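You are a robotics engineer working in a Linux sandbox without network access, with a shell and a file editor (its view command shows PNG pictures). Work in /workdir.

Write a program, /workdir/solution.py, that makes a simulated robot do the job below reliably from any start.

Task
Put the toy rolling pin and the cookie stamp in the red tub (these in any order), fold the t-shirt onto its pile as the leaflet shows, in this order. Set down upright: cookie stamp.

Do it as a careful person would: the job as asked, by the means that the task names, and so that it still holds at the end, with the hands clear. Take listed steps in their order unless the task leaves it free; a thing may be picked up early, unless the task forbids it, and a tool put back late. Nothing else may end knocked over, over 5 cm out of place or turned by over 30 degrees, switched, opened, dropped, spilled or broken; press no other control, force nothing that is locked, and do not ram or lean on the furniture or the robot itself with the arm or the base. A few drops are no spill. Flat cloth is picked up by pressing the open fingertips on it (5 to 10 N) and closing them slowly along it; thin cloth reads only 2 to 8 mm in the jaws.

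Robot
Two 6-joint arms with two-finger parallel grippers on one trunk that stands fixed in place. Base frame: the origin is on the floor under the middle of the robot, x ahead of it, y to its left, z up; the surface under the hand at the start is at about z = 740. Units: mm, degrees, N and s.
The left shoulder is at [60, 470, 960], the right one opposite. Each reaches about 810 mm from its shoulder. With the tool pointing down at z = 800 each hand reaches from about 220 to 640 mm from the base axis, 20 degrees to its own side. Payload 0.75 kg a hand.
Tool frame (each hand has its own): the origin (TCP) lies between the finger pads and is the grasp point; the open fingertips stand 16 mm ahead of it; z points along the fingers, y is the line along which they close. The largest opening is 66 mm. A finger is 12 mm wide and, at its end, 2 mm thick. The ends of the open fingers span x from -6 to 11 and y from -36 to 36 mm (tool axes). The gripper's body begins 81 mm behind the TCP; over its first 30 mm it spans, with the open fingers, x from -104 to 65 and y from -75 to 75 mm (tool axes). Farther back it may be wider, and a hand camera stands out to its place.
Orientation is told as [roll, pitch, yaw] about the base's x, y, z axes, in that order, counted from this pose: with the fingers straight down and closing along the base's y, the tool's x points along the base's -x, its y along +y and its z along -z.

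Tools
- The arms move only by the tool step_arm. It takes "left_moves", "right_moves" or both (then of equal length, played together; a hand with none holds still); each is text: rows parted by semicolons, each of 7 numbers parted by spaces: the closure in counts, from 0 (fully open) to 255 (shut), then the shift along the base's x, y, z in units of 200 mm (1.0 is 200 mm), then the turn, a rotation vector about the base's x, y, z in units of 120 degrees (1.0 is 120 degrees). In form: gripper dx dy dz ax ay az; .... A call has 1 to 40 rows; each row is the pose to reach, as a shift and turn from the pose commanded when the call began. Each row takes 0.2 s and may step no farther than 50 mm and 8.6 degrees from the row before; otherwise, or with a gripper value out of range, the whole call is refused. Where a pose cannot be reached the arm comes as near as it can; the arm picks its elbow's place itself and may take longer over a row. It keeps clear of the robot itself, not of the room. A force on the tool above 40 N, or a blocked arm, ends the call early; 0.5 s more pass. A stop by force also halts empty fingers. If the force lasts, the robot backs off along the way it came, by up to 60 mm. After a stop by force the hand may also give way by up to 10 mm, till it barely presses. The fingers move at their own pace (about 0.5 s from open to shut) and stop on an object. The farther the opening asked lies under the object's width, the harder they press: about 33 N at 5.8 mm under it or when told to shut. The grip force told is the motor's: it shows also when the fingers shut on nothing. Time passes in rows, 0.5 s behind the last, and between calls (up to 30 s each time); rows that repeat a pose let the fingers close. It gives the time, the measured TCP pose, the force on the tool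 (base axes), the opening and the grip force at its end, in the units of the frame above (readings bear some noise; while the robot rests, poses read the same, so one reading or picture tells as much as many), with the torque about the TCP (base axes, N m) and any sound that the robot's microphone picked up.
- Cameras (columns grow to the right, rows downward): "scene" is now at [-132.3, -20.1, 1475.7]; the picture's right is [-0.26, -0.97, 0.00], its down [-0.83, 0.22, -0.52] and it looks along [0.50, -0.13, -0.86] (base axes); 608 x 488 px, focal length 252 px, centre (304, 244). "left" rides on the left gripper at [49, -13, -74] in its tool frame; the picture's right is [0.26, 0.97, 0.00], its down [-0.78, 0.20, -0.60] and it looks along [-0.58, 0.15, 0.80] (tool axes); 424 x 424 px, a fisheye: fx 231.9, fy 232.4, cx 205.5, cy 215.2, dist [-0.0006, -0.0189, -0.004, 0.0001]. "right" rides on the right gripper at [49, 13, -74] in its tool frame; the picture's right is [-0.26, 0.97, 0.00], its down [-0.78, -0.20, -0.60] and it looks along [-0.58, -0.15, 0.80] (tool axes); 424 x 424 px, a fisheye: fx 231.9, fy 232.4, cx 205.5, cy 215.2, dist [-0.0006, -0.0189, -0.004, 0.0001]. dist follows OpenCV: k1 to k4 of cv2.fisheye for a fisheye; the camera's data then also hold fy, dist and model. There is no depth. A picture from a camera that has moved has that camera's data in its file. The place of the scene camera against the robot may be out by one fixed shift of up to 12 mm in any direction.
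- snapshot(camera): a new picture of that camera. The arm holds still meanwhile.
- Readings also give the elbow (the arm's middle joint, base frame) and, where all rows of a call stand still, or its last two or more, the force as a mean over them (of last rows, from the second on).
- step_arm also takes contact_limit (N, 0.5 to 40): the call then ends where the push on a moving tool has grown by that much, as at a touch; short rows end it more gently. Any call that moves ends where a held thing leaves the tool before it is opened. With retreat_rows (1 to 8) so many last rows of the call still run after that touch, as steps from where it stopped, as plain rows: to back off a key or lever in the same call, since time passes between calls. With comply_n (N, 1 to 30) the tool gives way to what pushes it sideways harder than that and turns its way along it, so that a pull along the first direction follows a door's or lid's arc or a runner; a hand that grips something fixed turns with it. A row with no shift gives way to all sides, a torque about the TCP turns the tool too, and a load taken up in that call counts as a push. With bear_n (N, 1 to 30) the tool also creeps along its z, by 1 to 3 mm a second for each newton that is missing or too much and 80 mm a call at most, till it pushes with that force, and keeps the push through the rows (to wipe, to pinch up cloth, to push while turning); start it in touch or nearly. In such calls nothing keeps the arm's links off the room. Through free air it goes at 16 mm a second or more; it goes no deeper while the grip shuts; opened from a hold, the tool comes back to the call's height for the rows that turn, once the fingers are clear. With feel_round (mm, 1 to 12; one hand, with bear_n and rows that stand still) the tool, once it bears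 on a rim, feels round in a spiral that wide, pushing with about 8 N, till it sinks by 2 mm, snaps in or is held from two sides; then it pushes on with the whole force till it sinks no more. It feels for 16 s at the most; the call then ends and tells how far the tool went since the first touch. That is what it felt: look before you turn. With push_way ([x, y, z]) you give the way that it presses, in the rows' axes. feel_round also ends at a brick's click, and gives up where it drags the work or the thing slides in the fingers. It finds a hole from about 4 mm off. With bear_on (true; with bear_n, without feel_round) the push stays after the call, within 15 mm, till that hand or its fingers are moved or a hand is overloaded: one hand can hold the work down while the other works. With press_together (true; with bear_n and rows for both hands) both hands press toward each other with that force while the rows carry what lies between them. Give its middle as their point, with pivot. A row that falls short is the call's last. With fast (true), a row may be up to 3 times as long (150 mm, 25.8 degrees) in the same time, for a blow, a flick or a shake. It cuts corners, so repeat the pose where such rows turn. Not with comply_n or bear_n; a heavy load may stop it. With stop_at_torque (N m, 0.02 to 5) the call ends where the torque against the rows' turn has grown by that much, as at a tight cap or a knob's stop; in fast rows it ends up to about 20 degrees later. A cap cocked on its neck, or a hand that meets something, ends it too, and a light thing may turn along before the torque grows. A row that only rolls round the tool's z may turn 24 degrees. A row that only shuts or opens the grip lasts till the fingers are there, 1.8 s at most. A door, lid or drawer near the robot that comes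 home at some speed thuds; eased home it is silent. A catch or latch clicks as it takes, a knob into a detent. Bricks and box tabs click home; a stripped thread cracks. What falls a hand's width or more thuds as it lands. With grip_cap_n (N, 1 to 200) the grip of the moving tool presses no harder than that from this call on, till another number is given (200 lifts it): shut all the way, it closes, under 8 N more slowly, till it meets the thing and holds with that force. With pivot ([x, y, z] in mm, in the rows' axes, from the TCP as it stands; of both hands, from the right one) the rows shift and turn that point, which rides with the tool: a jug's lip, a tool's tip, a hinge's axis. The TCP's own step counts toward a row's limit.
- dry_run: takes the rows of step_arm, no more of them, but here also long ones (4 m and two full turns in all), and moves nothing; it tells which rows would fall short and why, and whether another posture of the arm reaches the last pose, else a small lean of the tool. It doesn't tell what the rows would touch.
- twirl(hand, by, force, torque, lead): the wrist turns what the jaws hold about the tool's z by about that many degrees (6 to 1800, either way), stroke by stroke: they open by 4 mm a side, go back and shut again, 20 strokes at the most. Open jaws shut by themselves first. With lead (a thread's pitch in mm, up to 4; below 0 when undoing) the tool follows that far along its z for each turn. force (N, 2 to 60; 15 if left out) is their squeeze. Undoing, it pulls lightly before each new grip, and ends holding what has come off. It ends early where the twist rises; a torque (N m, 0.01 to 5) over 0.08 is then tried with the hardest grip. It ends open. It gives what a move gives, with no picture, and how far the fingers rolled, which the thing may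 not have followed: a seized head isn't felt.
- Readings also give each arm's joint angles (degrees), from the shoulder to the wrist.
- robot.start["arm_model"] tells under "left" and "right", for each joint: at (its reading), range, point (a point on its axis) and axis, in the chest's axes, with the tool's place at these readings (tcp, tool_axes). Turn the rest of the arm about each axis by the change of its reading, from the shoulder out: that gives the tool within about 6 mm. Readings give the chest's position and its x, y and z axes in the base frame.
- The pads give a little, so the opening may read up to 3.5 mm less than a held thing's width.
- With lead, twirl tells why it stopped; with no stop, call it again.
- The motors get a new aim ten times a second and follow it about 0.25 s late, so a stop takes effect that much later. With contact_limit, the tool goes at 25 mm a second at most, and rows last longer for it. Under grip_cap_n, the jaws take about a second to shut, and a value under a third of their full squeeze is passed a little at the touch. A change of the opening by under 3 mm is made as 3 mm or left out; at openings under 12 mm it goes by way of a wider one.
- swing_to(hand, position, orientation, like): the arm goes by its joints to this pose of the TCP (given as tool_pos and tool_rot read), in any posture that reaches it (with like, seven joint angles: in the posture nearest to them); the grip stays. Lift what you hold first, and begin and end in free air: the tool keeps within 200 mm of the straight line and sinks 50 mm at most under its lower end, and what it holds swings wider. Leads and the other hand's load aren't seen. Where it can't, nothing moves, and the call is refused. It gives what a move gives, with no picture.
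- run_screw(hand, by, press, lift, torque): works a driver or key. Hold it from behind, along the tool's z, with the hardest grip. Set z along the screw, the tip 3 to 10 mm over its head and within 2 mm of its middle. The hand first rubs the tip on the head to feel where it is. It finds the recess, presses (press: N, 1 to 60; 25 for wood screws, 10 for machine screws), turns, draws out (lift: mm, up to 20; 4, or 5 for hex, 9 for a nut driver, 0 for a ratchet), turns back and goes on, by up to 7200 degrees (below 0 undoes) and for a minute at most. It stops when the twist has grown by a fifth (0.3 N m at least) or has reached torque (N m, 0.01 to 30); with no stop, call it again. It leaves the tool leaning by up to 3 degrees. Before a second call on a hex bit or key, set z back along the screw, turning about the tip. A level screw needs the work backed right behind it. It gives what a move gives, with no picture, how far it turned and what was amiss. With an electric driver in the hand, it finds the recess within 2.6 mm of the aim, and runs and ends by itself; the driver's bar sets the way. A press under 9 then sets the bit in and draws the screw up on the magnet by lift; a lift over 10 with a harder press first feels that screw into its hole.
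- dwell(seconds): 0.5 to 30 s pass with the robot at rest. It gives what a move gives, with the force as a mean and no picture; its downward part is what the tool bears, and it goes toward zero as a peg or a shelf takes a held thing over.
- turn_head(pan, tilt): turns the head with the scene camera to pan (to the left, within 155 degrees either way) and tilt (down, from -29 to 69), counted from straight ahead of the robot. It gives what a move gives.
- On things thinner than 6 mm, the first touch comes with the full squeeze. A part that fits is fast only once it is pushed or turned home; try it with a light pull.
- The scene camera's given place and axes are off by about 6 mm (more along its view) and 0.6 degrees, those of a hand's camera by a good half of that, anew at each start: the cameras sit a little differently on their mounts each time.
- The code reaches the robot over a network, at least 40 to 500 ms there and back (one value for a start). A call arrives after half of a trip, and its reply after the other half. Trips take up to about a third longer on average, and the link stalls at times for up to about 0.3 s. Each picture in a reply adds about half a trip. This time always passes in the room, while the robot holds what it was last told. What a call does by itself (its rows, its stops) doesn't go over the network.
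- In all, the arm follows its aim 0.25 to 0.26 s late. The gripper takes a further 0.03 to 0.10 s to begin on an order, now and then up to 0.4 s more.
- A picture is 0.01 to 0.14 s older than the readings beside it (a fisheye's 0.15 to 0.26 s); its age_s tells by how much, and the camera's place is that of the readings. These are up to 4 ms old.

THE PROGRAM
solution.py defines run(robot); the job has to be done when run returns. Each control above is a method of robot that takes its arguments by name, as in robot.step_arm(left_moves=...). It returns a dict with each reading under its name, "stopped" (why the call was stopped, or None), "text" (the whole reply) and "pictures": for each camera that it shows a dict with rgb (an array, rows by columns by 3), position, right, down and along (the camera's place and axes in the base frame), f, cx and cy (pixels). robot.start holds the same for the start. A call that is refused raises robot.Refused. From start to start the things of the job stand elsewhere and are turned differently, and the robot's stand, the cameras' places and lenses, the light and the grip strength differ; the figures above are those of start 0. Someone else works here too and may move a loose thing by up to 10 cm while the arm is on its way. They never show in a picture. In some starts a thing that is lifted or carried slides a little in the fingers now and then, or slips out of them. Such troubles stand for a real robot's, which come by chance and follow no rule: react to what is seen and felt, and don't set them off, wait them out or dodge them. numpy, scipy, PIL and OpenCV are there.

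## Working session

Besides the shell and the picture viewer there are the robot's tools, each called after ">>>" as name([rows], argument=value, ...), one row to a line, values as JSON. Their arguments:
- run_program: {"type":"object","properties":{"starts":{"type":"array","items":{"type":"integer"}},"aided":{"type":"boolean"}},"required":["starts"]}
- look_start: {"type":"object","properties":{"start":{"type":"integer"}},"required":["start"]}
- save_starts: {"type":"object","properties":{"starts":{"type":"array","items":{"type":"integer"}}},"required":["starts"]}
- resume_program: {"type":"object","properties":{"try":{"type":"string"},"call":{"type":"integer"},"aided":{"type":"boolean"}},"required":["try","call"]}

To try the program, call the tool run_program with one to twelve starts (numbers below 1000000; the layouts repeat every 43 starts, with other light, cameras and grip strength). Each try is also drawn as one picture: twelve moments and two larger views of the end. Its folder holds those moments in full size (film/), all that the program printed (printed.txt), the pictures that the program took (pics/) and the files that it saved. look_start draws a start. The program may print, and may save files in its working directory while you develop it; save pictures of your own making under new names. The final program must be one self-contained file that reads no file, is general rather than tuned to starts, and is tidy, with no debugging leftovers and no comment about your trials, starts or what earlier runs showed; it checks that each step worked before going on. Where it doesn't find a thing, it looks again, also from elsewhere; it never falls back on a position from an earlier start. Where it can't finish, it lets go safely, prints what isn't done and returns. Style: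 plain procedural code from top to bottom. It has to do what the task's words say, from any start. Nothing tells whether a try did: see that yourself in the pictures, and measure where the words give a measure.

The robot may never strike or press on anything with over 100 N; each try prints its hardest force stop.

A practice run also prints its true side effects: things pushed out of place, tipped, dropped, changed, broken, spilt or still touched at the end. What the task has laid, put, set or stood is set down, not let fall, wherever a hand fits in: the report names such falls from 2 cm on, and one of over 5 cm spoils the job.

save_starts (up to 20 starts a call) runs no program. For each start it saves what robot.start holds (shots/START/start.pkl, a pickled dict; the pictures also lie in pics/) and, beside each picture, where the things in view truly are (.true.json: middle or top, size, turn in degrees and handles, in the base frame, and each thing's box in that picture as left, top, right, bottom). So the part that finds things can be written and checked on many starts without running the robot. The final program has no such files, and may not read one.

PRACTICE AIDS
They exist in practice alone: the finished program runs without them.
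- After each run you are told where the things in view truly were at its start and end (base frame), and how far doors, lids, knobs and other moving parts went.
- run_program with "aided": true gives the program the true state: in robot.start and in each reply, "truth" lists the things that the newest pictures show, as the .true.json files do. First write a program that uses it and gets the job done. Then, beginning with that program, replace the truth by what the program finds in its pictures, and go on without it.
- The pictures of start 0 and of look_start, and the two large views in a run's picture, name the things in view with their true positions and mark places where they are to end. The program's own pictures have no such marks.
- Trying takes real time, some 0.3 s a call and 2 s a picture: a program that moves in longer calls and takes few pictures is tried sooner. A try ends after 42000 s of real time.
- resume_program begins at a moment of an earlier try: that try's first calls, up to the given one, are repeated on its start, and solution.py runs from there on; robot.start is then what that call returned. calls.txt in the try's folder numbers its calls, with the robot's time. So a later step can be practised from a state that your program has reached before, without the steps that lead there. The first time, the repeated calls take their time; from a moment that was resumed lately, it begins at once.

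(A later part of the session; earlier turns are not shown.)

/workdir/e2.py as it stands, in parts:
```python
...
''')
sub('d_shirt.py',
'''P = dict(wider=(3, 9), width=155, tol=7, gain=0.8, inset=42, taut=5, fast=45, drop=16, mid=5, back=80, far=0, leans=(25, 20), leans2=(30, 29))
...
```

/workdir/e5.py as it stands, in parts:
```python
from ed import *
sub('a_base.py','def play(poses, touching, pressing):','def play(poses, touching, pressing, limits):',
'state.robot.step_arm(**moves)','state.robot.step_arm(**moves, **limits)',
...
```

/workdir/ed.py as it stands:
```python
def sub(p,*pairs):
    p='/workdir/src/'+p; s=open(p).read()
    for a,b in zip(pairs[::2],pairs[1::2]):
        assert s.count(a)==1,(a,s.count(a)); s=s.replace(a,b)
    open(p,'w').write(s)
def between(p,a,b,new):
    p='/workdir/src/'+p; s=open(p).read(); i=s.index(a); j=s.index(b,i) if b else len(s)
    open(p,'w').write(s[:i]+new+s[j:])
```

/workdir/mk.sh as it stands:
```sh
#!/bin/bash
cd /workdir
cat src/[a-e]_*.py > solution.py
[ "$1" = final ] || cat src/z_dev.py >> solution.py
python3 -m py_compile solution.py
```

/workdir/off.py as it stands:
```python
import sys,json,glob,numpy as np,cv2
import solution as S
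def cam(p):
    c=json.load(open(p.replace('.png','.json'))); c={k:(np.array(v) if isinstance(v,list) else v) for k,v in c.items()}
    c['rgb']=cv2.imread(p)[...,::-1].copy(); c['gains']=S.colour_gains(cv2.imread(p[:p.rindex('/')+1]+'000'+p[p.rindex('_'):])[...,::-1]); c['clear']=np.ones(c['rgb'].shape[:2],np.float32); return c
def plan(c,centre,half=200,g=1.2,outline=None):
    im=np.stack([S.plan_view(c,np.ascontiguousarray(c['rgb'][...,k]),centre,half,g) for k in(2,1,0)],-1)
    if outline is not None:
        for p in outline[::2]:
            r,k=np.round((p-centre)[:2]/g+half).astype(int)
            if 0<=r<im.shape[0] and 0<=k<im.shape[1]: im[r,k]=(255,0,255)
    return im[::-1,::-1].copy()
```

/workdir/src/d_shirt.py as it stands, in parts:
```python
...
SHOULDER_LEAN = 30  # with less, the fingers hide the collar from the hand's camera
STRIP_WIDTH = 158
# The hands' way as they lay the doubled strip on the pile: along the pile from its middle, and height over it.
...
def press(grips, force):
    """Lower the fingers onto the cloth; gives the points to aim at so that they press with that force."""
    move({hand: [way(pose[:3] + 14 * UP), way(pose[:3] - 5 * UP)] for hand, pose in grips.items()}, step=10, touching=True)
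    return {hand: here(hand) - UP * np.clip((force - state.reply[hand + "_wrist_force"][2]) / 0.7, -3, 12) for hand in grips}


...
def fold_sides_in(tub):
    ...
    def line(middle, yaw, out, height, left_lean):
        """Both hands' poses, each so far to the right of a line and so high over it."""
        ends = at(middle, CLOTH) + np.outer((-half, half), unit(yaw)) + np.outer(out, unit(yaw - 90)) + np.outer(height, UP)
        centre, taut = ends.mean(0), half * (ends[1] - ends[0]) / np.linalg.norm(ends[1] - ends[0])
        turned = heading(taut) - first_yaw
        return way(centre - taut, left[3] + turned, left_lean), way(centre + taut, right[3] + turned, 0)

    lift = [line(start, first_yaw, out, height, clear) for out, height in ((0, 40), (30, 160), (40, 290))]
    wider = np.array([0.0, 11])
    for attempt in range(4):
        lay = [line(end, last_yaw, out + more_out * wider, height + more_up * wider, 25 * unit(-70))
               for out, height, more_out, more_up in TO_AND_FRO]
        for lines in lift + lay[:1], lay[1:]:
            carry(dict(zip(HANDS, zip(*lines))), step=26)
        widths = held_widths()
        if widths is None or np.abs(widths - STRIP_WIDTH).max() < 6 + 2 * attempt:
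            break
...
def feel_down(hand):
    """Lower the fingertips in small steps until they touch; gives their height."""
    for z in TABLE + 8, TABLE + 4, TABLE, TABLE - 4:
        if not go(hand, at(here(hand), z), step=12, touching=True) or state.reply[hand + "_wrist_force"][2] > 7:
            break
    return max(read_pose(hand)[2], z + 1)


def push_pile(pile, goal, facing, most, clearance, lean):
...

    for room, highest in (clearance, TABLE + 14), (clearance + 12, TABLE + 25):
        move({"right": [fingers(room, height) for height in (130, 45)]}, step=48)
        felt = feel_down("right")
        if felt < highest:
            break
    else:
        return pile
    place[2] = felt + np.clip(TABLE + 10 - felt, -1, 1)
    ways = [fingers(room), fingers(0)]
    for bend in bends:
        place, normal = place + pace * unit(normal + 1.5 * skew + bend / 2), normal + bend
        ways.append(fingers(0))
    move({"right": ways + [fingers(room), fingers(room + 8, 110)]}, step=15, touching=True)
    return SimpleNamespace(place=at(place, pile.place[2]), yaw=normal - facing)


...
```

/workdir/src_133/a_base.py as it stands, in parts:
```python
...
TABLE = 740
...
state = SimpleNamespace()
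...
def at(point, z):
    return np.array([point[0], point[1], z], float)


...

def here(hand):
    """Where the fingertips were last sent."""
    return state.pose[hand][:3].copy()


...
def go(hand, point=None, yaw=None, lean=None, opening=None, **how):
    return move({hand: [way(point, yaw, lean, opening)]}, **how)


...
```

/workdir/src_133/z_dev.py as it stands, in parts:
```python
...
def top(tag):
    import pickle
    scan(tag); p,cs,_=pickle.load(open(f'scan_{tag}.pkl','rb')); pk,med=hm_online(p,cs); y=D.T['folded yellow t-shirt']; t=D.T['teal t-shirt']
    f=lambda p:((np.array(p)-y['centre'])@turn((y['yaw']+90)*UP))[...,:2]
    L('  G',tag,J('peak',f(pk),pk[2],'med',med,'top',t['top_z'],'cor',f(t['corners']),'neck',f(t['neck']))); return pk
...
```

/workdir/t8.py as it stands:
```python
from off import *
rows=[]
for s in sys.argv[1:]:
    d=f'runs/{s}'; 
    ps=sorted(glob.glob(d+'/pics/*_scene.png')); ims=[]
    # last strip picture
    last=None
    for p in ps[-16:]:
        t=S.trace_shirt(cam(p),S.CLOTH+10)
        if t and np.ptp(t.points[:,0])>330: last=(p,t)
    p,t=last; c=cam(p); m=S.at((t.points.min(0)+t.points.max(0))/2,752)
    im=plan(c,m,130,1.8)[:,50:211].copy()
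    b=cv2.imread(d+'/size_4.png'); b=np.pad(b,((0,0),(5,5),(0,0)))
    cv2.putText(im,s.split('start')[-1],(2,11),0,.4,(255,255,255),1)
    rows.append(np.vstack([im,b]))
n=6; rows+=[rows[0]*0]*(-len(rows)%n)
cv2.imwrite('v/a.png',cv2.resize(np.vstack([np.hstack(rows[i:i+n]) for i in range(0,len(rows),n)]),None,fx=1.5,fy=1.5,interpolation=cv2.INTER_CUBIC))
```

View /workdir/v/a.png

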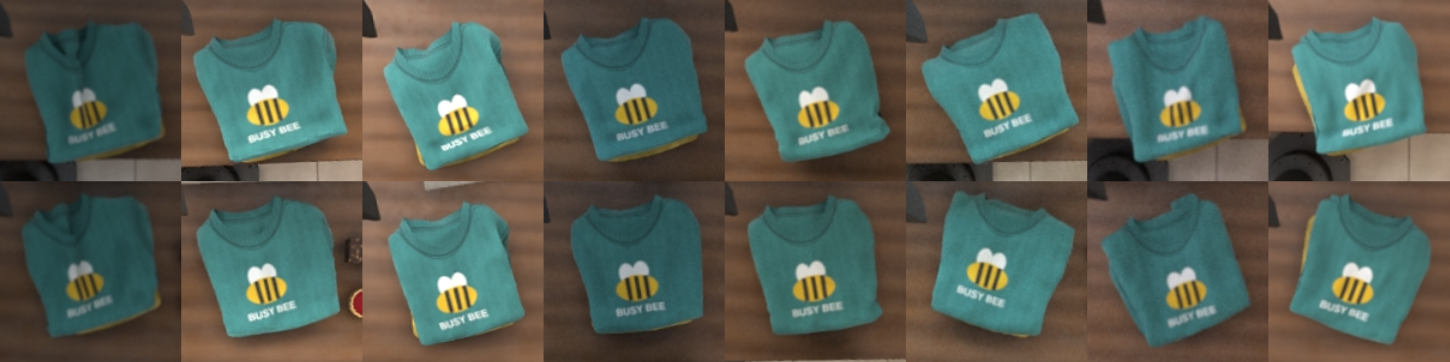

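```bash
cd /workdir && python3 - <<'E'
from ed import sub
sub('d_shirt.py','STRIP_WIDTH = 158','STRIP_WIDTH = 155','np.array([0.0, 11])','np.array([-1.0, 9])',
'''    """Lower the fingertips in small steps until they touch; gives their height."""
    for z in TABLE + 8, TABLE + 4, TABLE, TABLE - 4:
        if not go(hand, at(here(hand), z), step=12, touching=True) or state.reply[hand + "_wrist_force"][2] > 7:
            break
''','''    """Lower the fingertips in small steps until they touch; gives their height."""
    for z in TABLE + 8, TABLE + 4, TABLE, TABLE - 4:
        if not go(hand, at(here(hand), z), step=12, touching=True) or upward_force(hand) > 7:
            break
''',
'(force - state.reply[hand + "_wrist_force"][2])','(force - upward_force(hand))',
'    place[2] = felt + np.clip(TABLE + 10 - felt, -1, 1)\n','    place[2] = felt + np.clip(TABLE + 10 - felt, -1, 1) + np.clip((upward_force("right") - 11) / 3, 0, 4)\n')
sub('a_base.py','def here(hand):','def upward_force(hand):\n    return state.reply[hand + "_wrist_force"][2]\n\n\ndef here(hand):')
E
./mk.sh; for d in runs/134_*; do grep -m1 "N held" $d/log.txt; done | awk '{print; a+=$4;b+=$5;n++} END{print a/n,b/n}'
```

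```text
  N held 0 141 158
  N held 0 147 156
  N held 0 139 156
  N held 0 154 152
  N held 0 154 153
  N held 0 157 161
  N held 0 156 150
  N held 0 165 151
  N held 0 147 161
  N held 0 155 154
  N held 0 156 152
  N held 0 172 172
153.583 156.333
```

>>> run_program(starts=[336,30,331,265,301,303,306,310,315,324,327,334], aided=true)

```text
start 336: the program ran to its end; ended at 328 s after 151 calls; force stops 0; side effects: none; picture: runs/135_start336/film.png
truly, at the start (base frame, mm): toy rolling pin middle [277.0, 52.0, 756.0], turned -84.0 degrees; kid tub top [455.0, 160.0, 744.0], turned -90.0 degrees; cookie stamp middle [387.0, 19.0, 771.0], turned -101.0 degrees; teal t-shirt middle [455.0, -190.0, 742.0], its own corners (two of the hem, then the upper outer ends) [[237.0, -57.0, 742.0], [264.0, -357.0, 743.0], [576.0, -410.0, 743.0], [536.0, 49.0, 743.0]], the middle of its top edge [634.0, -174.0, 742.0], 100% lying open; red tub middle [455.0, 160.0, 762.0], turned -90.0 degrees
truly, at the end (base frame, mm): toy rolling pin middle [457.0, 141.0, 760.0], turned 3.0 degrees; kid tub top [455.0, 155.0, 744.0], turned -90.0 degrees; cookie stamp middle [386.0, 171.0, 775.0], turned -88.0 degrees; teal t-shirt middle [376.0, -498.0, 792.0], its own corners (two of the hem, then the upper outer ends) [[459.0, -463.0, 787.0], [465.0, -526.0, 796.0], [432.0, -498.0, 789.0], [445.0, -512.0, 797.0]], the middle of its top edge [469.0, -477.0, 788.0], 30% lying open; folded yellow t-shirt middle [374.0, -498.0, 770.0], turned -84.0 degrees; hexagon cake middle [295.0, 560.0, 758.0], turned -90.0 degrees; jam tart middle [315.0, -765.0, 750.0], turned -90.0 degrees; folded pink t-shirt middle [379.0, -497.0, 750.0], turned -86.0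 degrees; chocolate brownie middle [405.0, -765.0, 751.0], turned -95.0 degrees; honey bun middle [315.0, -850.0, 752.0], turned -90.0 degrees; cake square middle [405.0, -850.0, 752.0], turned -86.0 degrees; t-shirt leaflet middle [649.0, -695.0, 873.0], turned -85.0 degrees; red tub middle [455.0, 155.0, 762.0], turned -90.0 degrees; white pastry box inner wall middle [390.0, -952.0, 741.0], turned to 0.0 degrees (shut 90.0, open 0.0); white pastry box wall top middle [390.0, -979.0, 741.0], turned to -0.0 degrees (shut 90.0, open 0.0)
truly, parts that move: white pastry box inner wall turns from 90 (shut) to 0 (open) degrees: 0 at the start, 0 to 0 on the way, 0 at the end; white pastry box wall top turns from 90 (shut) to 0 (open) degrees: -0 at the start, -0 to -0 on the way, -0 at the end; white pastry box front wall turns from 90 (shut) to 0 (open) degrees: -0 at the start, -0 to -0 on the way, -0 at the end

start 30: the program ran to its end; ended at 406 s after 167 calls; force stops 0; side effects: none; picture: runs/135_start30/film.png
truly, at the start (base frame, mm): toy rolling pin middle [324.0, 22.0, 756.0], turned -90.0 degrees; kid tub top [505.0, 110.0, 744.0], turned -90.0 degrees; cookie stamp middle [452.0, -21.0, 771.0], turned -122.0 degrees; teal t-shirt middle [505.0, -239.0, 742.0], its own corners (two of the hem, then the upper outer ends) [[287.0, -107.0, 742.0], [314.0, -407.0, 743.0], [626.0, -460.0, 743.0], [586.0, -1.0, 743.0]], the middle of its top edge [684.0, -224.0, 742.0], 100% lying open; red tub middle [505.0, 110.0, 762.0], turned -90.0 degrees
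truly, at the end (base frame, mm): toy rolling pin middle [502.0, 89.0, 760.0], turned 3.0 degrees; kid tub top [506.0, 105.0, 744.0], turned -90.0 degrees; cookie stamp middle [442.0, 121.0, 775.0], turned -111.0 degrees; teal t-shirt middle [432.0, -630.0, 793.0], its own corners (two of the hem, then the upper outer ends) [[515.0, -583.0, 790.0], [511.0, -666.0, 795.0], [479.0, -616.0, 787.0], [482.0, -662.0, 800.0]], the middle of its top edge [522.0, -609.0, 787.0], 27% lying open; folded yellow t-shirt middle [429.0, -637.0, 770.0], turned -74.0 degrees; hexagon cake middle [345.0, 510.0, 758.0], turned -90.0 degrees; folded pink t-shirt middle [434.0, -634.0, 750.0], turned -75.0 degrees; hexagon cake middle [345.0, 600.0, 758.0], turned -90.0 degrees; jam tart middle [365.0, -815.0, 750.0], turned -90.0 degrees; low wooden block middle [450.0, 620.0, 753.0], turned -90.0 degrees; chocolate brownie middle [455.0, -815.0, 751.0], turned -95.0 degrees; honey bun middle [365.0, -900.0, 752.0], turned -90.0 degrees; cake square middle [455.0, -900.0, 752.0], turned -86.0 degrees; t-shirt leaflet middle [681.0, -720.0, 873.0], turned -89.0 degrees
truly, parts that move: white pastry box inner wall turns from 90 (shut) to 0 (open) degrees: 0 at the start, 0 to 0 on the way, 0 at the end; white pastry box front wall turns from 90 (shut) to 0 (open) degrees: -0 at the start, -0 to -0 on the way, -0 at the end; white pastry box right front ear turns from 90 (shut) to 0 (open) degrees: -0 at the start, -0 to -0 on the way, -0 at the end

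start 331: the program ran to its end; ended at 390 s after 174 calls; force stops 0; side effects: none; picture: runs/135_start331/film.png
truly, at the start (base frame, mm): toy rolling pin middle [324.0, 22.0, 756.0], turned -90.0 degrees; kid tub top [505.0, 110.0, 744.0], turned -90.0 degrees; cookie stamp middle [452.0, -21.0, 771.0], turned -122.0 degrees; teal t-shirt middle [505.0, -240.0, 742.0], its own corners (two of the hem, then the upper outer ends) [[287.0, -107.0, 742.0], [314.0, -407.0, 743.0], [626.0, -460.0, 743.0], [586.0, -1.0, 743.0]], the middle of its top edge [684.0, -224.0, 742.0], 100% lying open; red tub middle [505.0, 110.0, 762.0], turned -90.0 degrees
truly, at the end (base frame, mm): toy rolling pin middle [510.0, 93.0, 760.0], turned 4.0 degrees; kid tub top [505.0, 107.0, 744.0], turned -90.0 degrees; cookie stamp middle [440.0, 121.0, 775.0], turned -113.0 degrees; teal t-shirt middle [421.0, -652.0, 792.0], its own corners (two of the hem, then the upper outer ends) [[491.0, -587.0, 782.0], [509.0, -638.0, 788.0], [452.0, -661.0, 789.0], [475.0, -697.0, 798.0]], the middle of its top edge [512.0, -625.0, 785.0], 28% lying open; folded yellow t-shirt middle [425.0, -647.0, 770.0], turned -73.0 degrees; hexagon cake middle [345.0, 510.0, 758.0], turned -90.0 degrees; folded pink t-shirt middle [429.0, -646.0, 750.0], turned -73.0 degrees; hexagon cake middle [345.0, 600.0, 758.0], turned -90.0 degrees; jam tart middle [365.0, -815.0, 750.0], turned -90.0 degrees; birthday candle middle [474.0, 620.0, 775.0], turned -90.0 degrees; chocolate brownie middle [455.0, -815.0, 751.0], turned -95.0 degrees; low wooden block middle [450.0, 620.0, 753.0], turned -90.0 degrees; honey bun middle [365.0, -900.0, 752.0], turned -90.0 degrees;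 cake square middle [455.0, -900.0, 752.0], turned -86.0 degrees; t-shirt leaflet middle [681.0, -720.0, 873.0], turned -89.0 degrees
truly, parts that move: white pastry box inner wall turns from 90 (shut) to 0 (open) degrees: 0 at the start, 0 to 0 on the way, 0 at the end; white pastry box wall top turns from 90 (shut) to 0 (open) degrees: -0 at the start, -0 to -0 on the way, -0 at the end; white pastry box front wall turns from 90 (shut) to 0 (open) degrees: -0 at the start, -0 to -0 on the way, -0 at the end

start 265: the program ran to its end; ended at 305 s after 153 calls; force stops 0; side effects: none; picture: runs/135_start265/film.png
truly, at the start (base frame, mm): toy rolling pin middle [317.0, 130.0, 756.0], turned -86.0 degrees; kid tub top [505.0, 210.0, 744.0], turned -90.0 degrees; cookie stamp middle [448.0, 100.0, 771.0], turned -117.0 degrees; teal t-shirt middle [505.0, -140.0, 742.0], its own corners (two of the hem, then the upper outer ends) [[287.0, -7.0, 742.0], [314.0, -307.0, 743.0], [626.0, -360.0, 743.0], [586.0, 99.0, 743.0]], the middle of its top edge [684.0, -124.0, 742.0], 100% lying open; red tub middle [505.0, 210.0, 762.0], turned -90.0 degrees
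truly, at the end (base frame, mm): toy rolling pin middle [500.0, 189.0, 760.0], turned 7.0 degrees; kid tub top [505.0, 203.0, 744.0], turned -90.0 degrees; cookie stamp middle [440.0, 218.0, 775.0], turned -106.0 degrees; teal t-shirt middle [424.0, -522.0, 793.0], its own corners (two of the hem, then the upper outer ends) [[512.0, -535.0, 786.0], [490.0, -561.0, 785.0], [472.0, -524.0, 794.0], [475.0, -574.0, 795.0]], the middle of its top edge [515.0, -559.0, 782.0], 29% lying open; jam tart middle [365.0, -715.0, 750.0], turned -90.0 degrees; folded yellow t-shirt middle [424.0, -526.0, 770.0], turned -107.0 degrees; folded pink t-shirt middle [425.0, -532.0, 750.0], turned -107.0 degrees; hexagon cake middle [345.0, 610.0, 758.0], turned -90.0 degrees; chocolate brownie middle [455.0, -715.0, 751.0], turned -95.0 degrees; honey bun middle [365.0, -800.0, 752.0], turned -90.0 degrees; cake square middle [455.0, -800.0, 752.0], turned -86.0 degrees; hexagon cake middle [345.0, 700.0, 758.0], turned -90.0 degrees; white pastry box inner wall middle [440.0, -902.0, 741.0], turned to 0.0 degrees (shut 90.0, open 0.0); birthday candle middle [474.0, 720.0, 775.0], turned -90.0 degrees; red tub middle [505.0, 203.0, 762.0], turned -90.0 degrees; low wooden block middle [450.0, 720.0, 753.0], turned -90.0 degrees
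truly, parts that move: white pastry box inner wall turns from 90 (shut) to 0 (open) degrees: 0 at the start, 0 to 0 on the way, 0 at the end; white pastry box right front ear turns from 90 (shut) to 0 (open) degrees: -0 at the start, -0 to -0 on the way, -0 at the end; white pastry box wall top turns from 90 (shut) to 0 (open) degrees: -0 at the start, -0 to -0 on the way, -0 at the end; white pastry box front wall turns from 90 (shut) to 0 (open) degrees: -0 at the start, -0 to -0 on the way, -0 at the end

start 301: the program ran to its end; ended at 342 s after 159 calls; force stops 0; side effects: none; picture: runs/135_start301/film.png
truly, at the start (base frame, mm): toy rolling pin middle [337.0, 117.0, 756.0], turned -70.0 degrees; kid tub top [505.0, 110.0, 744.0], turned -90.0 degrees; cookie stamp middle [446.0, -34.0, 771.0], turned -109.0 degrees; teal t-shirt middle [505.0, -240.0, 742.0], its own corners (two of the hem, then the upper outer ends) [[287.0, -107.0, 742.0], [314.0, -407.0, 743.0], [626.0, -460.0, 743.0], [586.0, -1.0, 743.0]], the middle of its top edge [684.0, -224.0, 742.0], 100% lying open; red tub middle [505.0, 110.0, 762.0], turned -90.0 degrees
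truly, at the end (base frame, mm): toy rolling pin middle [506.0, 88.0, 760.0], turned 7.0 degrees; kid tub top [506.0, 103.0, 744.0], turned -90.0 degrees; cookie stamp middle [441.0, 115.0, 775.0], turned -99.0 degrees; teal t-shirt middle [411.0, -567.0, 793.0], its own corners (two of the hem, then the upper outer ends) [[464.0, -503.0, 782.0], [507.0, -613.0, 790.0], [456.0, -601.0, 798.0], [486.0, -559.0, 782.0]], the middle of its top edge [512.0, -548.0, 782.0], 31% lying open; folded yellow t-shirt middle [423.0, -568.0, 770.0], turned -74.0 degrees; hexagon cake middle [345.0, 510.0, 758.0], turned -90.0 degrees; folded pink t-shirt middle [427.0, -563.0, 750.0], turned -75.0 degrees; hexagon cake middle [345.0, 600.0, 758.0], turned -90.0 degrees; jam tart middle [365.0, -815.0, 750.0], turned -90.0 degrees; birthday candle middle [474.0, 570.0, 775.0], turned -90.0 degrees; birthday candle middle [474.0, 620.0, 775.0], turned -90.0 degrees; chocolate brownie middle [455.0, -815.0, 751.0], turned -95.0 degrees; low wooden block middle [450.0, 620.0, 753.0], turned -90.0 degrees; honey bun middle [365.0, -900.0, 752.0], turned -90.0 degrees; cake square middle [455.0, -900.0, 752.0], turned -86.0 degrees
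truly, parts that move: white pastry box inner wall turns from 90 (shut) to 0 (open) degrees: 0 at the start, 0 to 0 on the way, 0 at the end

start 303: the program ran to its end; ended at 287 s after 138 calls; force stops 0; side effects: none; picture: runs/135_start303/film.png
truly, at the start (base frame, mm): toy rolling pin middle [322.0, 210.0, 756.0], turned -102.0 degrees; kid tub top [505.0, 210.0, 744.0], turned -90.0 degrees; cookie stamp middle [468.0, 77.0, 771.0], turned -90.0 degrees; teal t-shirt middle [505.0, -140.0, 742.0], its own corners (two of the hem, then the upper outer ends) [[287.0, -7.0, 742.0], [314.0, -307.0, 743.0], [626.0, -360.0, 743.0], [586.0, 99.0, 743.0]], the middle of its top edge [684.0, -124.0, 742.0], 100% lying open; red tub middle [505.0, 210.0, 762.0], turned -90.0 degrees
truly, at the end (base frame, mm): toy rolling pin middle [505.0, 190.0, 760.0], turned 3.0 degrees; kid tub top [506.0, 205.0, 744.0], turned -90.0 degrees; cookie stamp middle [439.0, 222.0, 775.0], turned -80.0 degrees; teal t-shirt middle [404.0, -462.0, 793.0], its own corners (two of the hem, then the upper outer ends) [[475.0, -443.0, 784.0], [489.0, -487.0, 786.0], [439.0, -418.0, 798.0], [460.0, -511.0, 800.0]], the middle of its top edge [503.0, -463.0, 785.0], 27% lying open; jam tart middle [365.0, -715.0, 750.0], turned -90.0 degrees; hexagon cake middle [345.0, 610.0, 758.0], turned -90.0 degrees; chocolate brownie middle [455.0, -715.0, 751.0], turned -95.0 degrees; honey bun middle [365.0, -800.0, 752.0], turned -90.0 degrees; folded yellow t-shirt middle [419.0, -454.0, 770.0], turned -83.0 degrees; folded pink t-shirt middle [425.0, -454.0, 750.0], turned -84.0 degrees; cake square middle [455.0, -800.0, 752.0], turned -86.0 degrees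; hexagon cake middle [345.0, 700.0, 758.0], turned -90.0 degrees; red tub middle [506.0, 205.0, 762.0], turned -90.0 degrees; white pastry box inner wall middle [440.0, -902.0, 741.0], turned to 0.0 degrees (shut 90.0, open 0.0); birthday candle middle [474.0, 720.0, 775.0], turned -90.0 degrees; low wooden block middle [450.0, 720.0, 753.0], turned -90.0 degrees
truly, parts that move: white pastry box inner wall turns from 90 (shut) to 0 (open) degrees: 0 at the start, 0 to 0 on the way, 0 at the end; white pastry box right front ear turns from 90 (shut) to 0 (open) degrees: -0 at the start, -0 to -0 on the way, -0 at the end; white pastry box wall top turns from 90 (shut) to 0 (open) degrees: -0 at the start, -0 to -0 on the way, -0 at the end; white pastry box front wall turns from 90 (shut) to 0 (open) degrees: -0 at the start, -0 to -0 on the way, -0 at the end

start 306: the program ran to its end; ended at 355 s after 172 calls; force stops 0; side effects: none; picture: runs/135_start306/film.png
truly, at the start (base frame, mm): toy rolling pin middle [355.0, 86.0, 756.0], turned -82.0 degrees; kid tub top [555.0, 160.0, 744.0], turned -90.0 degrees; cookie stamp middle [492.0, 11.0, 771.0], turned -60.0 degrees; teal t-shirt middle [555.0, -190.0, 742.0], its own corners (two of the hem, then the upper outer ends) [[337.0, -57.0, 742.0], [364.0, -357.0, 743.0], [676.0, -410.0, 743.0], [636.0, 49.0, 743.0]], the middle of its top edge [734.0, -174.0, 742.0], 100% lying open; red tub middle [555.0, 160.0, 762.0], turned -90.0 degrees
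truly, at the end (base frame, mm): toy rolling pin middle [558.0, 136.0, 760.0], turned 6.0 degrees; kid tub top [555.0, 152.0, 744.0], turned -90.0 degrees; cookie stamp middle [496.0, 166.0, 775.0], turned -48.0 degrees; teal t-shirt middle [481.0, -544.0, 793.0], its own corners (two of the hem, then the upper outer ends) [[545.0, -500.0, 784.0], [568.0, -539.0, 785.0], [510.0, -524.0, 790.0], [540.0, -571.0, 795.0]], the middle of its top edge [574.0, -520.0, 782.0], 28% lying open; hexagon cake middle [395.0, 560.0, 758.0], turned -90.0 degrees; folded yellow t-shirt middle [491.0, -546.0, 770.0], turned -77.0 degrees; jam tart middle [415.0, -765.0, 750.0], turned -90.0 degrees; folded pink t-shirt middle [497.0, -544.0, 750.0], turned -77.0 degrees; hexagon cake middle [395.0, 650.0, 758.0], turned -90.0 degrees; chocolate brownie middle [505.0, -765.0, 751.0], turned -95.0 degrees; honey bun middle [415.0, -850.0, 752.0], turned -90.0 degrees; cake square middle [505.0, -850.0, 752.0], turned -86.0 degrees; low wooden block middle [500.0, 670.0, 753.0], turned -90.0 degrees; white pastry box inner wall middle [490.0, -952.0, 741.0], turned to 0.0 degrees (shut 90.0, open 0.0)
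truly, parts that move: white pastry box inner wall turns from 90 (shut) to 0 (open) degrees: 0 at the start, 0 to 0 on the way, 0 at the end; white pastry box wall top turns from 90 (shut) to 0 (open) degrees: -0 at the start, -0 to -0 on the way, -0 at the end; white pastry box front wall turns from 90 (shut) to 0 (open) degrees: -0 at the start, -0 to -0 on the way, -0 at the end

start 310: the program ran to its end; ended at 279 s after 138 calls; force stops 0; side effects: none; picture: runs/135_start310/film.png
truly, at the start (base frame, mm): toy rolling pin middle [283.0, 204.0, 756.0], turned -87.0 degrees; kid tub top [455.0, 260.0, 744.0], turned -90.0 degrees; cookie stamp middle [396.0, 107.0, 771.0], turned -99.0 degrees; teal t-shirt middle [455.0, -89.0, 742.0], its own corners (two of the hem, then the upper outer ends) [[237.0, 43.0, 742.0], [264.0, -257.0, 743.0], [576.0, -310.0, 743.0], [535.0, 149.0, 743.0]], the middle of its top edge [634.0, -74.0, 742.0], 100% lying open; red tub middle [455.0, 260.0, 762.0], turned -90.0 degrees
truly, at the end (base frame, mm): toy rolling pin middle [457.0, 241.0, 760.0], turned 2.0 degrees; kid tub top [455.0, 253.0, 744.0], turned -90.0 degrees; cookie stamp middle [392.0, 272.0, 775.0], turned -83.0 degrees; teal t-shirt middle [368.0, -414.0, 793.0], its own corners (two of the hem, then the upper outer ends) [[448.0, -401.0, 782.0], [394.0, -502.0, 788.0], [390.0, -432.0, 785.0], [411.0, -466.0, 791.0]], the middle of its top edge [465.0, -436.0, 782.0], 29% lying open; jam tart middle [315.0, -665.0, 750.0], turned -90.0 degrees; chocolate brownie middle [405.0, -665.0, 751.0], turned -95.0 degrees; honey bun middle [315.0, -750.0, 752.0], turned -90.0 degrees; cake square middle [405.0, -750.0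, 752.0], turned -86.0 degrees; folded yellow t-shirt middle [382.0, -415.0, 770.0], turned -102.0 degrees; folded pink t-shirt middle [384.0, -420.0, 750.0], turned -103.0 degrees; hexagon cake middle [295.0, 660.0, 758.0], turned -90.0 degrees; red tub middle [455.0, 253.0, 762.0], turned -90.0 degrees; white pastry box inner wall middle [390.0, -852.0, 741.0], turned to 0.0 degrees (shut 90.0, open 0.0); t-shirt leaflet middle [629.0, -558.0, 873.0], turned -89.0 degrees; white pastry box wall top middle [390.0, -879.0, 741.0], turned to -0.0 degrees (shut 90.0, open 0.0); birthday candle middle [424.0, 720.0, 775.0], turned -90.0 degrees
truly, parts that move: white pastry box inner wall turns from 90 (shut) to 0 (open) degrees: 0 at the start, 0 to 0 on the way, 0 at the end; white pastry box wall top turns from 90 (shut) to 0 (open) degrees: -0 at the start, -0 to -0 on the way, -0 at the end; white pastry box right front ear turns from 90 (shut) to 0 (open) degrees: -0 at the start, -0 to -0 on the way, -0 at the end; white pastry box front wall turns from 90 (shut) to 0 (open) degrees: -0 at the start, -0 to -0 on the way, -0 at the end; white pastry box left front ear turns from 90 (shut) to 0 (open) degrees: -0 at the start, -0 to -0 on the way, -0 at the end

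start 315: the program ran to its end; ended at 439 s after 179 calls; force stops 0; side effects: none; picture: runs/135_start315/film.png
truly, at the start (base frame, mm): toy rolling pin middle [358.0, 68.0, 756.0], turned -94.0 degrees; kid tub top [555.0, 160.0, 744.0], turned -90.0 degrees; cookie stamp middle [478.0, 38.0, 771.0], turned -86.0 degrees; teal t-shirt middle [555.0, -190.0, 742.0], its own corners (two of the hem, then the upper outer ends) [[337.0, -57.0, 742.0], [364.0, -357.0, 743.0], [676.0, -410.0, 743.0], [636.0, 49.0, 743.0]], the middle of its top edge [734.0, -174.0, 742.0], 100% lying open; red tub middle [555.0, 160.0, 762.0], turned -90.0 degrees; hexagon cake middle [395.0, 560.0, 758.0], turned -90.0 degrees
truly, at the end (base frame, mm): toy rolling pin middle [560.0, 144.0, 760.0], turned 4.0 degrees; kid tub top [559.0, 159.0, 744.0], turned -90.0 degrees; cookie stamp middle [492.0, 176.0, 775.0], turned -73.0 degrees; teal t-shirt middle [479.0, -585.0, 793.0], its own corners (two of the hem, then the upper outer ends) [[564.0, -573.0, 787.0], [572.0, -646.0, 783.0], [483.0, -520.0, 790.0], [528.0, -635.0, 802.0]], the middle of its top edge [576.0, -579.0, 784.0], 26% lying open; folded yellow t-shirt middle [489.0, -580.0, 770.0], turned -84.0 degrees; hexagon cake middle [395.0, 560.0, 758.0], turned -90.0 degrees; jam tart middle [415.0, -765.0, 750.0], turned -90.0 degrees; folded pink t-shirt middle [496.0, -581.0, 750.0], turned -84.0 degrees; hexagon cake middle [395.0, 650.0, 758.0], turned -90.0 degrees; chocolate brownie middle [505.0, -765.0, 751.0], turned -95.0 degrees; honey bun middle [415.0, -850.0, 752.0], turned -90.0 degrees; birthday candle middle [524.0, 620.0, 775.0], turned -90.0 degrees; cake square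 middle [505.0, -850.0, 752.0], turned -86.0 degrees; low wooden block middle [500.0, 670.0, 753.0], turned -90.0 degrees
truly, parts that move: white pastry box inner wall turns from 90 (shut) to 0 (open) degrees: 0 at the start, 0 to 0 on the way, 0 at the end; white pastry box wall top turns from 90 (shut) to 0 (open) degrees: -0 at the start, -0 to -0 on the way, -0 at the end; white pastry box front wall turns from 90 (shut) to 0 (open) degrees: -0 at the start, -0 to -0 on the way, -0 at the end; white pastry box right front ear turns from 90 (shut) to 0 (open) degrees: -0 at the start, -0 to -0 on the way, -0 at the end

start 324: the program ran to its end; ended at 331 s after 153 calls; force stops 0; side effects: none; picture: runs/135_start324/film.png
truly, at the start (base frame, mm): toy rolling pin middle [289.0, 184.0, 756.0], turned -86.0 degrees; kid tub top [455.0, 260.0, 744.0], turned -90.0 degrees; cookie stamp middle [397.0, 147.0, 771.0], turned -105.0 degrees; teal t-shirt middle [455.0, -90.0, 742.0], its own corners (two of the hem, then the upper outer ends) [[237.0, 43.0, 742.0], [264.0, -257.0, 743.0], [576.0, -310.0, 743.0], [536.0, 149.0, 743.0]], the middle of its top edge [634.0, -74.0, 742.0], 100% lying open; red tub middle [455.0, 260.0, 762.0], turned -90.0 degrees
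truly, at the end (base frame, mm): toy rolling pin middle [459.0, 246.0, 760.0], turned 5.0 degrees; kid tub top [455.0, 258.0, 744.0], turned -90.0 degrees; cookie stamp middle [391.0, 272.0, 775.0], turned -91.0 degrees; teal t-shirt middle [369.0, -488.0, 794.0], its own corners (two of the hem, then the upper outer ends) [[451.0, -442.0, 783.0], [434.0, -519.0, 783.0], [422.0, -477.0, 787.0], [397.0, -551.0, 807.0]], the middle of its top edge [472.0, -466.0, 779.0], 28% lying open; jam tart middle [315.0, -665.0, 750.0], turned -90.0 degrees; chocolate brownie middle [405.0, -665.0, 751.0], turned -95.0 degrees; folded yellow t-shirt middle [371.0, -481.0, 770.0], turned -86.0 degrees; honey bun middle [315.0, -750.0, 752.0], turned -90.0 degrees; folded pink t-shirt middle [376.0, -482.0, 750.0], turned -87.0 degrees; cake square middle [405.0, -750.0, 752.0], turned -86.0 degrees; hexagon cake middle [295.0, 660.0, 758.0], turned -90.0 degrees; red tub middle [455.0, 258.0, 762.0], turned -90.0 degrees; white pastry box inner wall middle [390.0, -852.0, 741.0], turned to 0.0 degrees (shut 90.0, open 0.0); white pastry box wall top middle [390.0, -879.0, 741.0], turned to -0.0 degrees (shut 90.0, open 0.0); white pastry box right front ear middle [284.0, -906.0, 741.0], turned to -0.0 degrees (shut 90.0, open 0.0); birthday candle middle [424.0, 720.0, 775.0], turned -90.0 degrees
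truly, parts that move: white pastry box inner wall turns from 90 (shut) to 0 (open) degrees: 0 at the start, 0 to 0 on the way, 0 at the end; white pastry box wall top turns from 90 (shut) to 0 (open) degrees: -0 at the start, -0 to -0 on the way, -0 at the end; white pastry box right front ear turns from 90 (shut) to 0 (open) degrees: -0 at the start, -0 to -0 on the way, -0 at the end; white pastry box front wall turns from 90 (shut) to 0 (open) degrees: -0 at the start, -0 to -0 on the way, -0 at the end; white pastry box left front ear turns from 90 (shut) to 0 (open) degrees: -0 at the start, -0 to -0 on the way, -0 at the end

start 327: the program ran to its end; ended at 371 s after 182 calls; force stops 0; side effects: none; picture: runs/135_start327/film.png
truly, at the start (base frame, mm): toy rolling pin middle [313.0, 90.0, 756.0], turned -92.0 degrees; kid tub top [505.0, 210.0, 744.0], turned -90.0 degrees; cookie stamp middle [445.0, 102.0, 771.0], turned -78.0 degrees; teal t-shirt middle [505.0, -140.0, 742.0], its own corners (two of the hem, then the upper outer ends) [[287.0, -7.0, 742.0], [314.0, -307.0, 743.0], [626.0, -360.0, 743.0], [586.0, 99.0, 743.0]], the middle of its top edge [684.0, -124.0, 742.0], 100% lying open; red tub middle [505.0, 210.0, 762.0], turned -90.0 degrees
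truly, at the end (base frame, mm): toy rolling pin middle [508.0, 196.0, 760.0], turned 4.0 degrees; kid tub top [507.0, 209.0, 744.0], turned -90.0 degrees; cookie stamp middle [439.0, 225.0, 775.0], turned -57.0 degrees; teal t-shirt middle [395.0, -454.0, 793.0], its own corners (two of the hem, then the upper outer ends) [[463.0, -451.0, 782.0], [454.0, -544.0, 782.0], [418.0, -402.0, 790.0], [443.0, -507.0, 797.0]], the middle of its top edge [495.0, -454.0, 783.0], 29% lying open; jam tart middle [365.0, -715.0, 750.0], turned -90.0 degrees; folded yellow t-shirt middle [401.0, -449.0, 770.0], turned -97.0 degrees; hexagon cake middle [345.0, 610.0, 758.0], turned -90.0 degrees; chocolate brownie middle [455.0, -715.0, 751.0], turned -95.0 degrees; honey bun middle [365.0, -800.0, 752.0], turned -90.0 degrees; folded pink t-shirt middle [407.0, -455.0, 750.0], turned -97.0 degrees; cake square middle [455.0, -800.0, 752.0], turned -86.0 degrees; hexagon cake middle [345.0, 700.0, 758.0], turned -90.0 degrees; t-shirt leaflet middle [648.0, -613.0, 873.0], turned -91.0 degrees; birthday candle middle [474.0, 720.0, 775.0], turned -90.0 degrees; red tub middle [507.0, 209.0, 762.0], turned -90.0 degrees; low wooden block middle [450.0, 720.0, 753.0], turned -90.0 degrees
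truly, parts that move: white pastry box inner wall turns from 90 (shut) to 0 (open) degrees: 0 at the start, 0 to 0 on the way, 0 at the end; white pastry box right front ear turns from 90 (shut) to 0 (open) degrees: -0 at the start, -0 to -0 on the way, -0 at the end; white pastry box wall top turns from 90 (shut) to 0 (open) degrees: -0 at the start, -0 to -0 on the way, -0 at the end; white pastry box front wall turns from 90 (shut) to 0 (open) degrees: -0 at the start, -0 to -0 on the way, -0 at the end

start 334: the program ran to its end; ended at 330 s after 163 calls; force stops 0; side effects: none; picture: runs/135_start334/film.png
truly, at the start (base frame, mm): toy rolling pin middle [333.0, 130.0, 756.0], turned 115.0 degrees; kid tub top [505.0, 110.0, 744.0], turned -90.0 degrees; cookie stamp middle [372.0, -54.0, 771.0], turned -76.0 degrees; teal t-shirt middle [505.0, -239.0, 742.0], its own corners (two of the hem, then the upper outer ends) [[287.0, -107.0, 742.0], [314.0, -407.0, 743.0], [626.0, -460.0, 743.0], [586.0, -1.0, 743.0]], the middle of its top edge [684.0, -224.0, 742.0], 100% lying open; red tub middle [505.0, 110.0, 762.0], turned -90.0 degrees
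truly, at the end (base frame, mm): toy rolling pin middle [508.0, 95.0, 760.0], turned -178.0 degrees; kid tub top [505.0, 110.0, 744.0], turned -90.0 degrees; cookie stamp middle [443.0, 126.0, 775.0], turned -58.0 degrees; teal t-shirt middle [402.0, -618.0, 793.0], its own corners (two of the hem, then the upper outer ends) [[482.0, -604.0, 788.0], [476.0, -640.0, 787.0], [418.0, -600.0, 793.0], [440.0, -676.0, 801.0]], the middle of its top edge [499.0, -618.0, 784.0], 27% lying open; folded yellow t-shirt middle [411.0, -624.0, 770.0], turned -92.0 degrees; hexagon cake middle [345.0, 510.0, 758.0], turned -90.0 degrees; folded pink t-shirt middle [416.0, -628.0, 750.0], turned -93.0 degrees; hexagon cake middle [345.0, 600.0, 758.0], turned -90.0 degrees; jam tart middle [365.0, -815.0, 750.0], turned -90.0 degrees; chocolate brownie middle [455.0, -815.0, 751.0], turned -95.0 degrees; low wooden block middle [450.0, 620.0, 753.0], turned -90.0 degrees; honey bun middle [365.0, -900.0, 752.0], turned -90.0 degrees; cake square middle [455.0, -900.0, 752.0], turned -86.0 degrees; t-shirt leaflet middle [660.0, -725.0, 873.0], turned -89.0 degrees
truly, parts that move: white pastry box inner wall turns from 90 (shut) to 0 (open) degrees: 0 at the start, 0 to 0 on the way, 0 at the end; white pastry box wall top turns from 90 (shut) to 0 (open) degrees: -0 at the start, -0 to -0 on the way, -0 at the end; white pastry box front wall turns from 90 (shut) to 0 (open) degrees: -0 at the start, -0 to -0 on the way, -0 at the end
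```

```bash
cd /workdir; cat > rep.sh <<'E'
cd /workdir; python3 t8.py $(cd runs; ls -d $1_*)
for d in runs/$1_*; do echo -n "${d#*start} "; grep -h "N folded" $d/log.txt | tail -1 | cut -c11- | tr '\n' ' '; grep -h "^#.*pinch<fold_onto" $d/log.txt | sed 's/.* w \([0-9.]*\).*/\1/' | tr '\n' ' '; grep -h "S 3" $d/log.txt | sed 's/.*rect//; s/ top.*//' | tr '\n' '|'; grep -h "S 4" $d/log.txt | sed 's/.*rect//'; cat $d/printed.txt; done; grep -h '!!' runs/$1_*/log.txt | cut -c1-200
E
bash rep.sh 135
```

```text
265  -16 156 388 6.6 5.2 58.4 6.6  196 189 -3 u [-100,101] v [-93,96]| 202 191 -4 u [-101,104] v [-99,92] top 813 neck [97,-5] cor [[-97,-70],[74,-92],[90,89],[-77,84]]
30  -7 160 381 6.6 5.6  199 169 -4 u [-90,110] v [-85,92]| 201 166 -6 u [-90,115] v [-70,104] top 818 neck [97,1] cor [[-70,94],[-77,-73],[85,-73],[103,73]]
301  -3 168 392 6.1 5.1 58.1 7.1  200 200 -3 u [-110,93] v [-91,107]| 205 199 -6 u [-111,99] v [-90,107] top 813 neck [91,-5] cor [[-94,86],[-105,-78],[74,-79],[79,100]]
303  -15 156 401 6.6 7.2  193 167 -4 u [-109,86] v [-93,83]| 199 170 -5 u [-111,92] v [-93,84] top 811 neck [82,-19] cor [[-94,75],[-104,-71],[66,-103],[86,65]]
306  -14 165 387 7.5 7.0  188 178 3 u [-112,82] v [-84,101]| 200 178 3 u [-118,83] v [-80,103] top 810 neck [87,7] cor [[-96,82],[-90,-84],[82,-80],[79,97]]
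310  -14 167 395 6.4 8.0  194 186 -1 u [-105,90] v [-86,99]| 202 187 -3 u [-112,92] v [-86,100] top 811 neck [86,-3] cor [[-107,-80],[71,-96],[88,81],[-94,76]]
315  -13 156 388 5.8 5.8  198 161 -2 u [-107,90] v [-85,81]| 199 159 0 u [-112,87] v [-77,82] top 811 neck [87,-8] cor [[-86,70],[-97,-77],[83,-80],[88,75]]
324  -15 157 380 7.1 7.8  196 182 -1 u [-93,105] v [-92,90]| 201 180 -1 u [-99,104] v [-90,90] top 819 neck [102,8] cor [[-86,67],[-88,-88],[82,-94],[102,75]]
327  -13 158 391 7.2 6.8  197 176 1 u [-105,91] v [-94,83]| 203 180 1 u [-107,96] v [-94,86] top 809 neck [94,6] cor [[-93,-79],[95,-70],[89,87],[-89,73]]
331  -5 160 387 5.9 7.8  198 165 5 u [-95,102] v [-86,92]| 201 167 4 u [-83,118] v [-78,98] top 811 neck [90,-4] cor [[-84,71],[-91,-86],[91,-80],[91,77]]
334  -9 162 391 7.2 7.6  195 163 -2 u [-103,93] v [-75,91]| 201 163 -3 u [-110,91] v [-79,89] top 815 neck [88,9] cor [[-97,-71],[83,-78],[86,80],[-85,89]]
336  -12 161 374 7.5 6.5  196 204 6 u [-96,103] v [-102,104]| 203 203 5 u [-101,104] v [-103,101] top 816 neck [97,11] cor [[-86,75],[-80,-78],[78,-102],[85,98]]
#39 66 [48] carry_to_tub<put_toys_in_tub l [347,74,825,3,13,1] e [0,0,-2] F [1,-2,1] w 0.0 q [54,29,0,92,0,48,9] !! stopped in row 6 (left hand): the held thing left the tool; the commanded pose is no
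```

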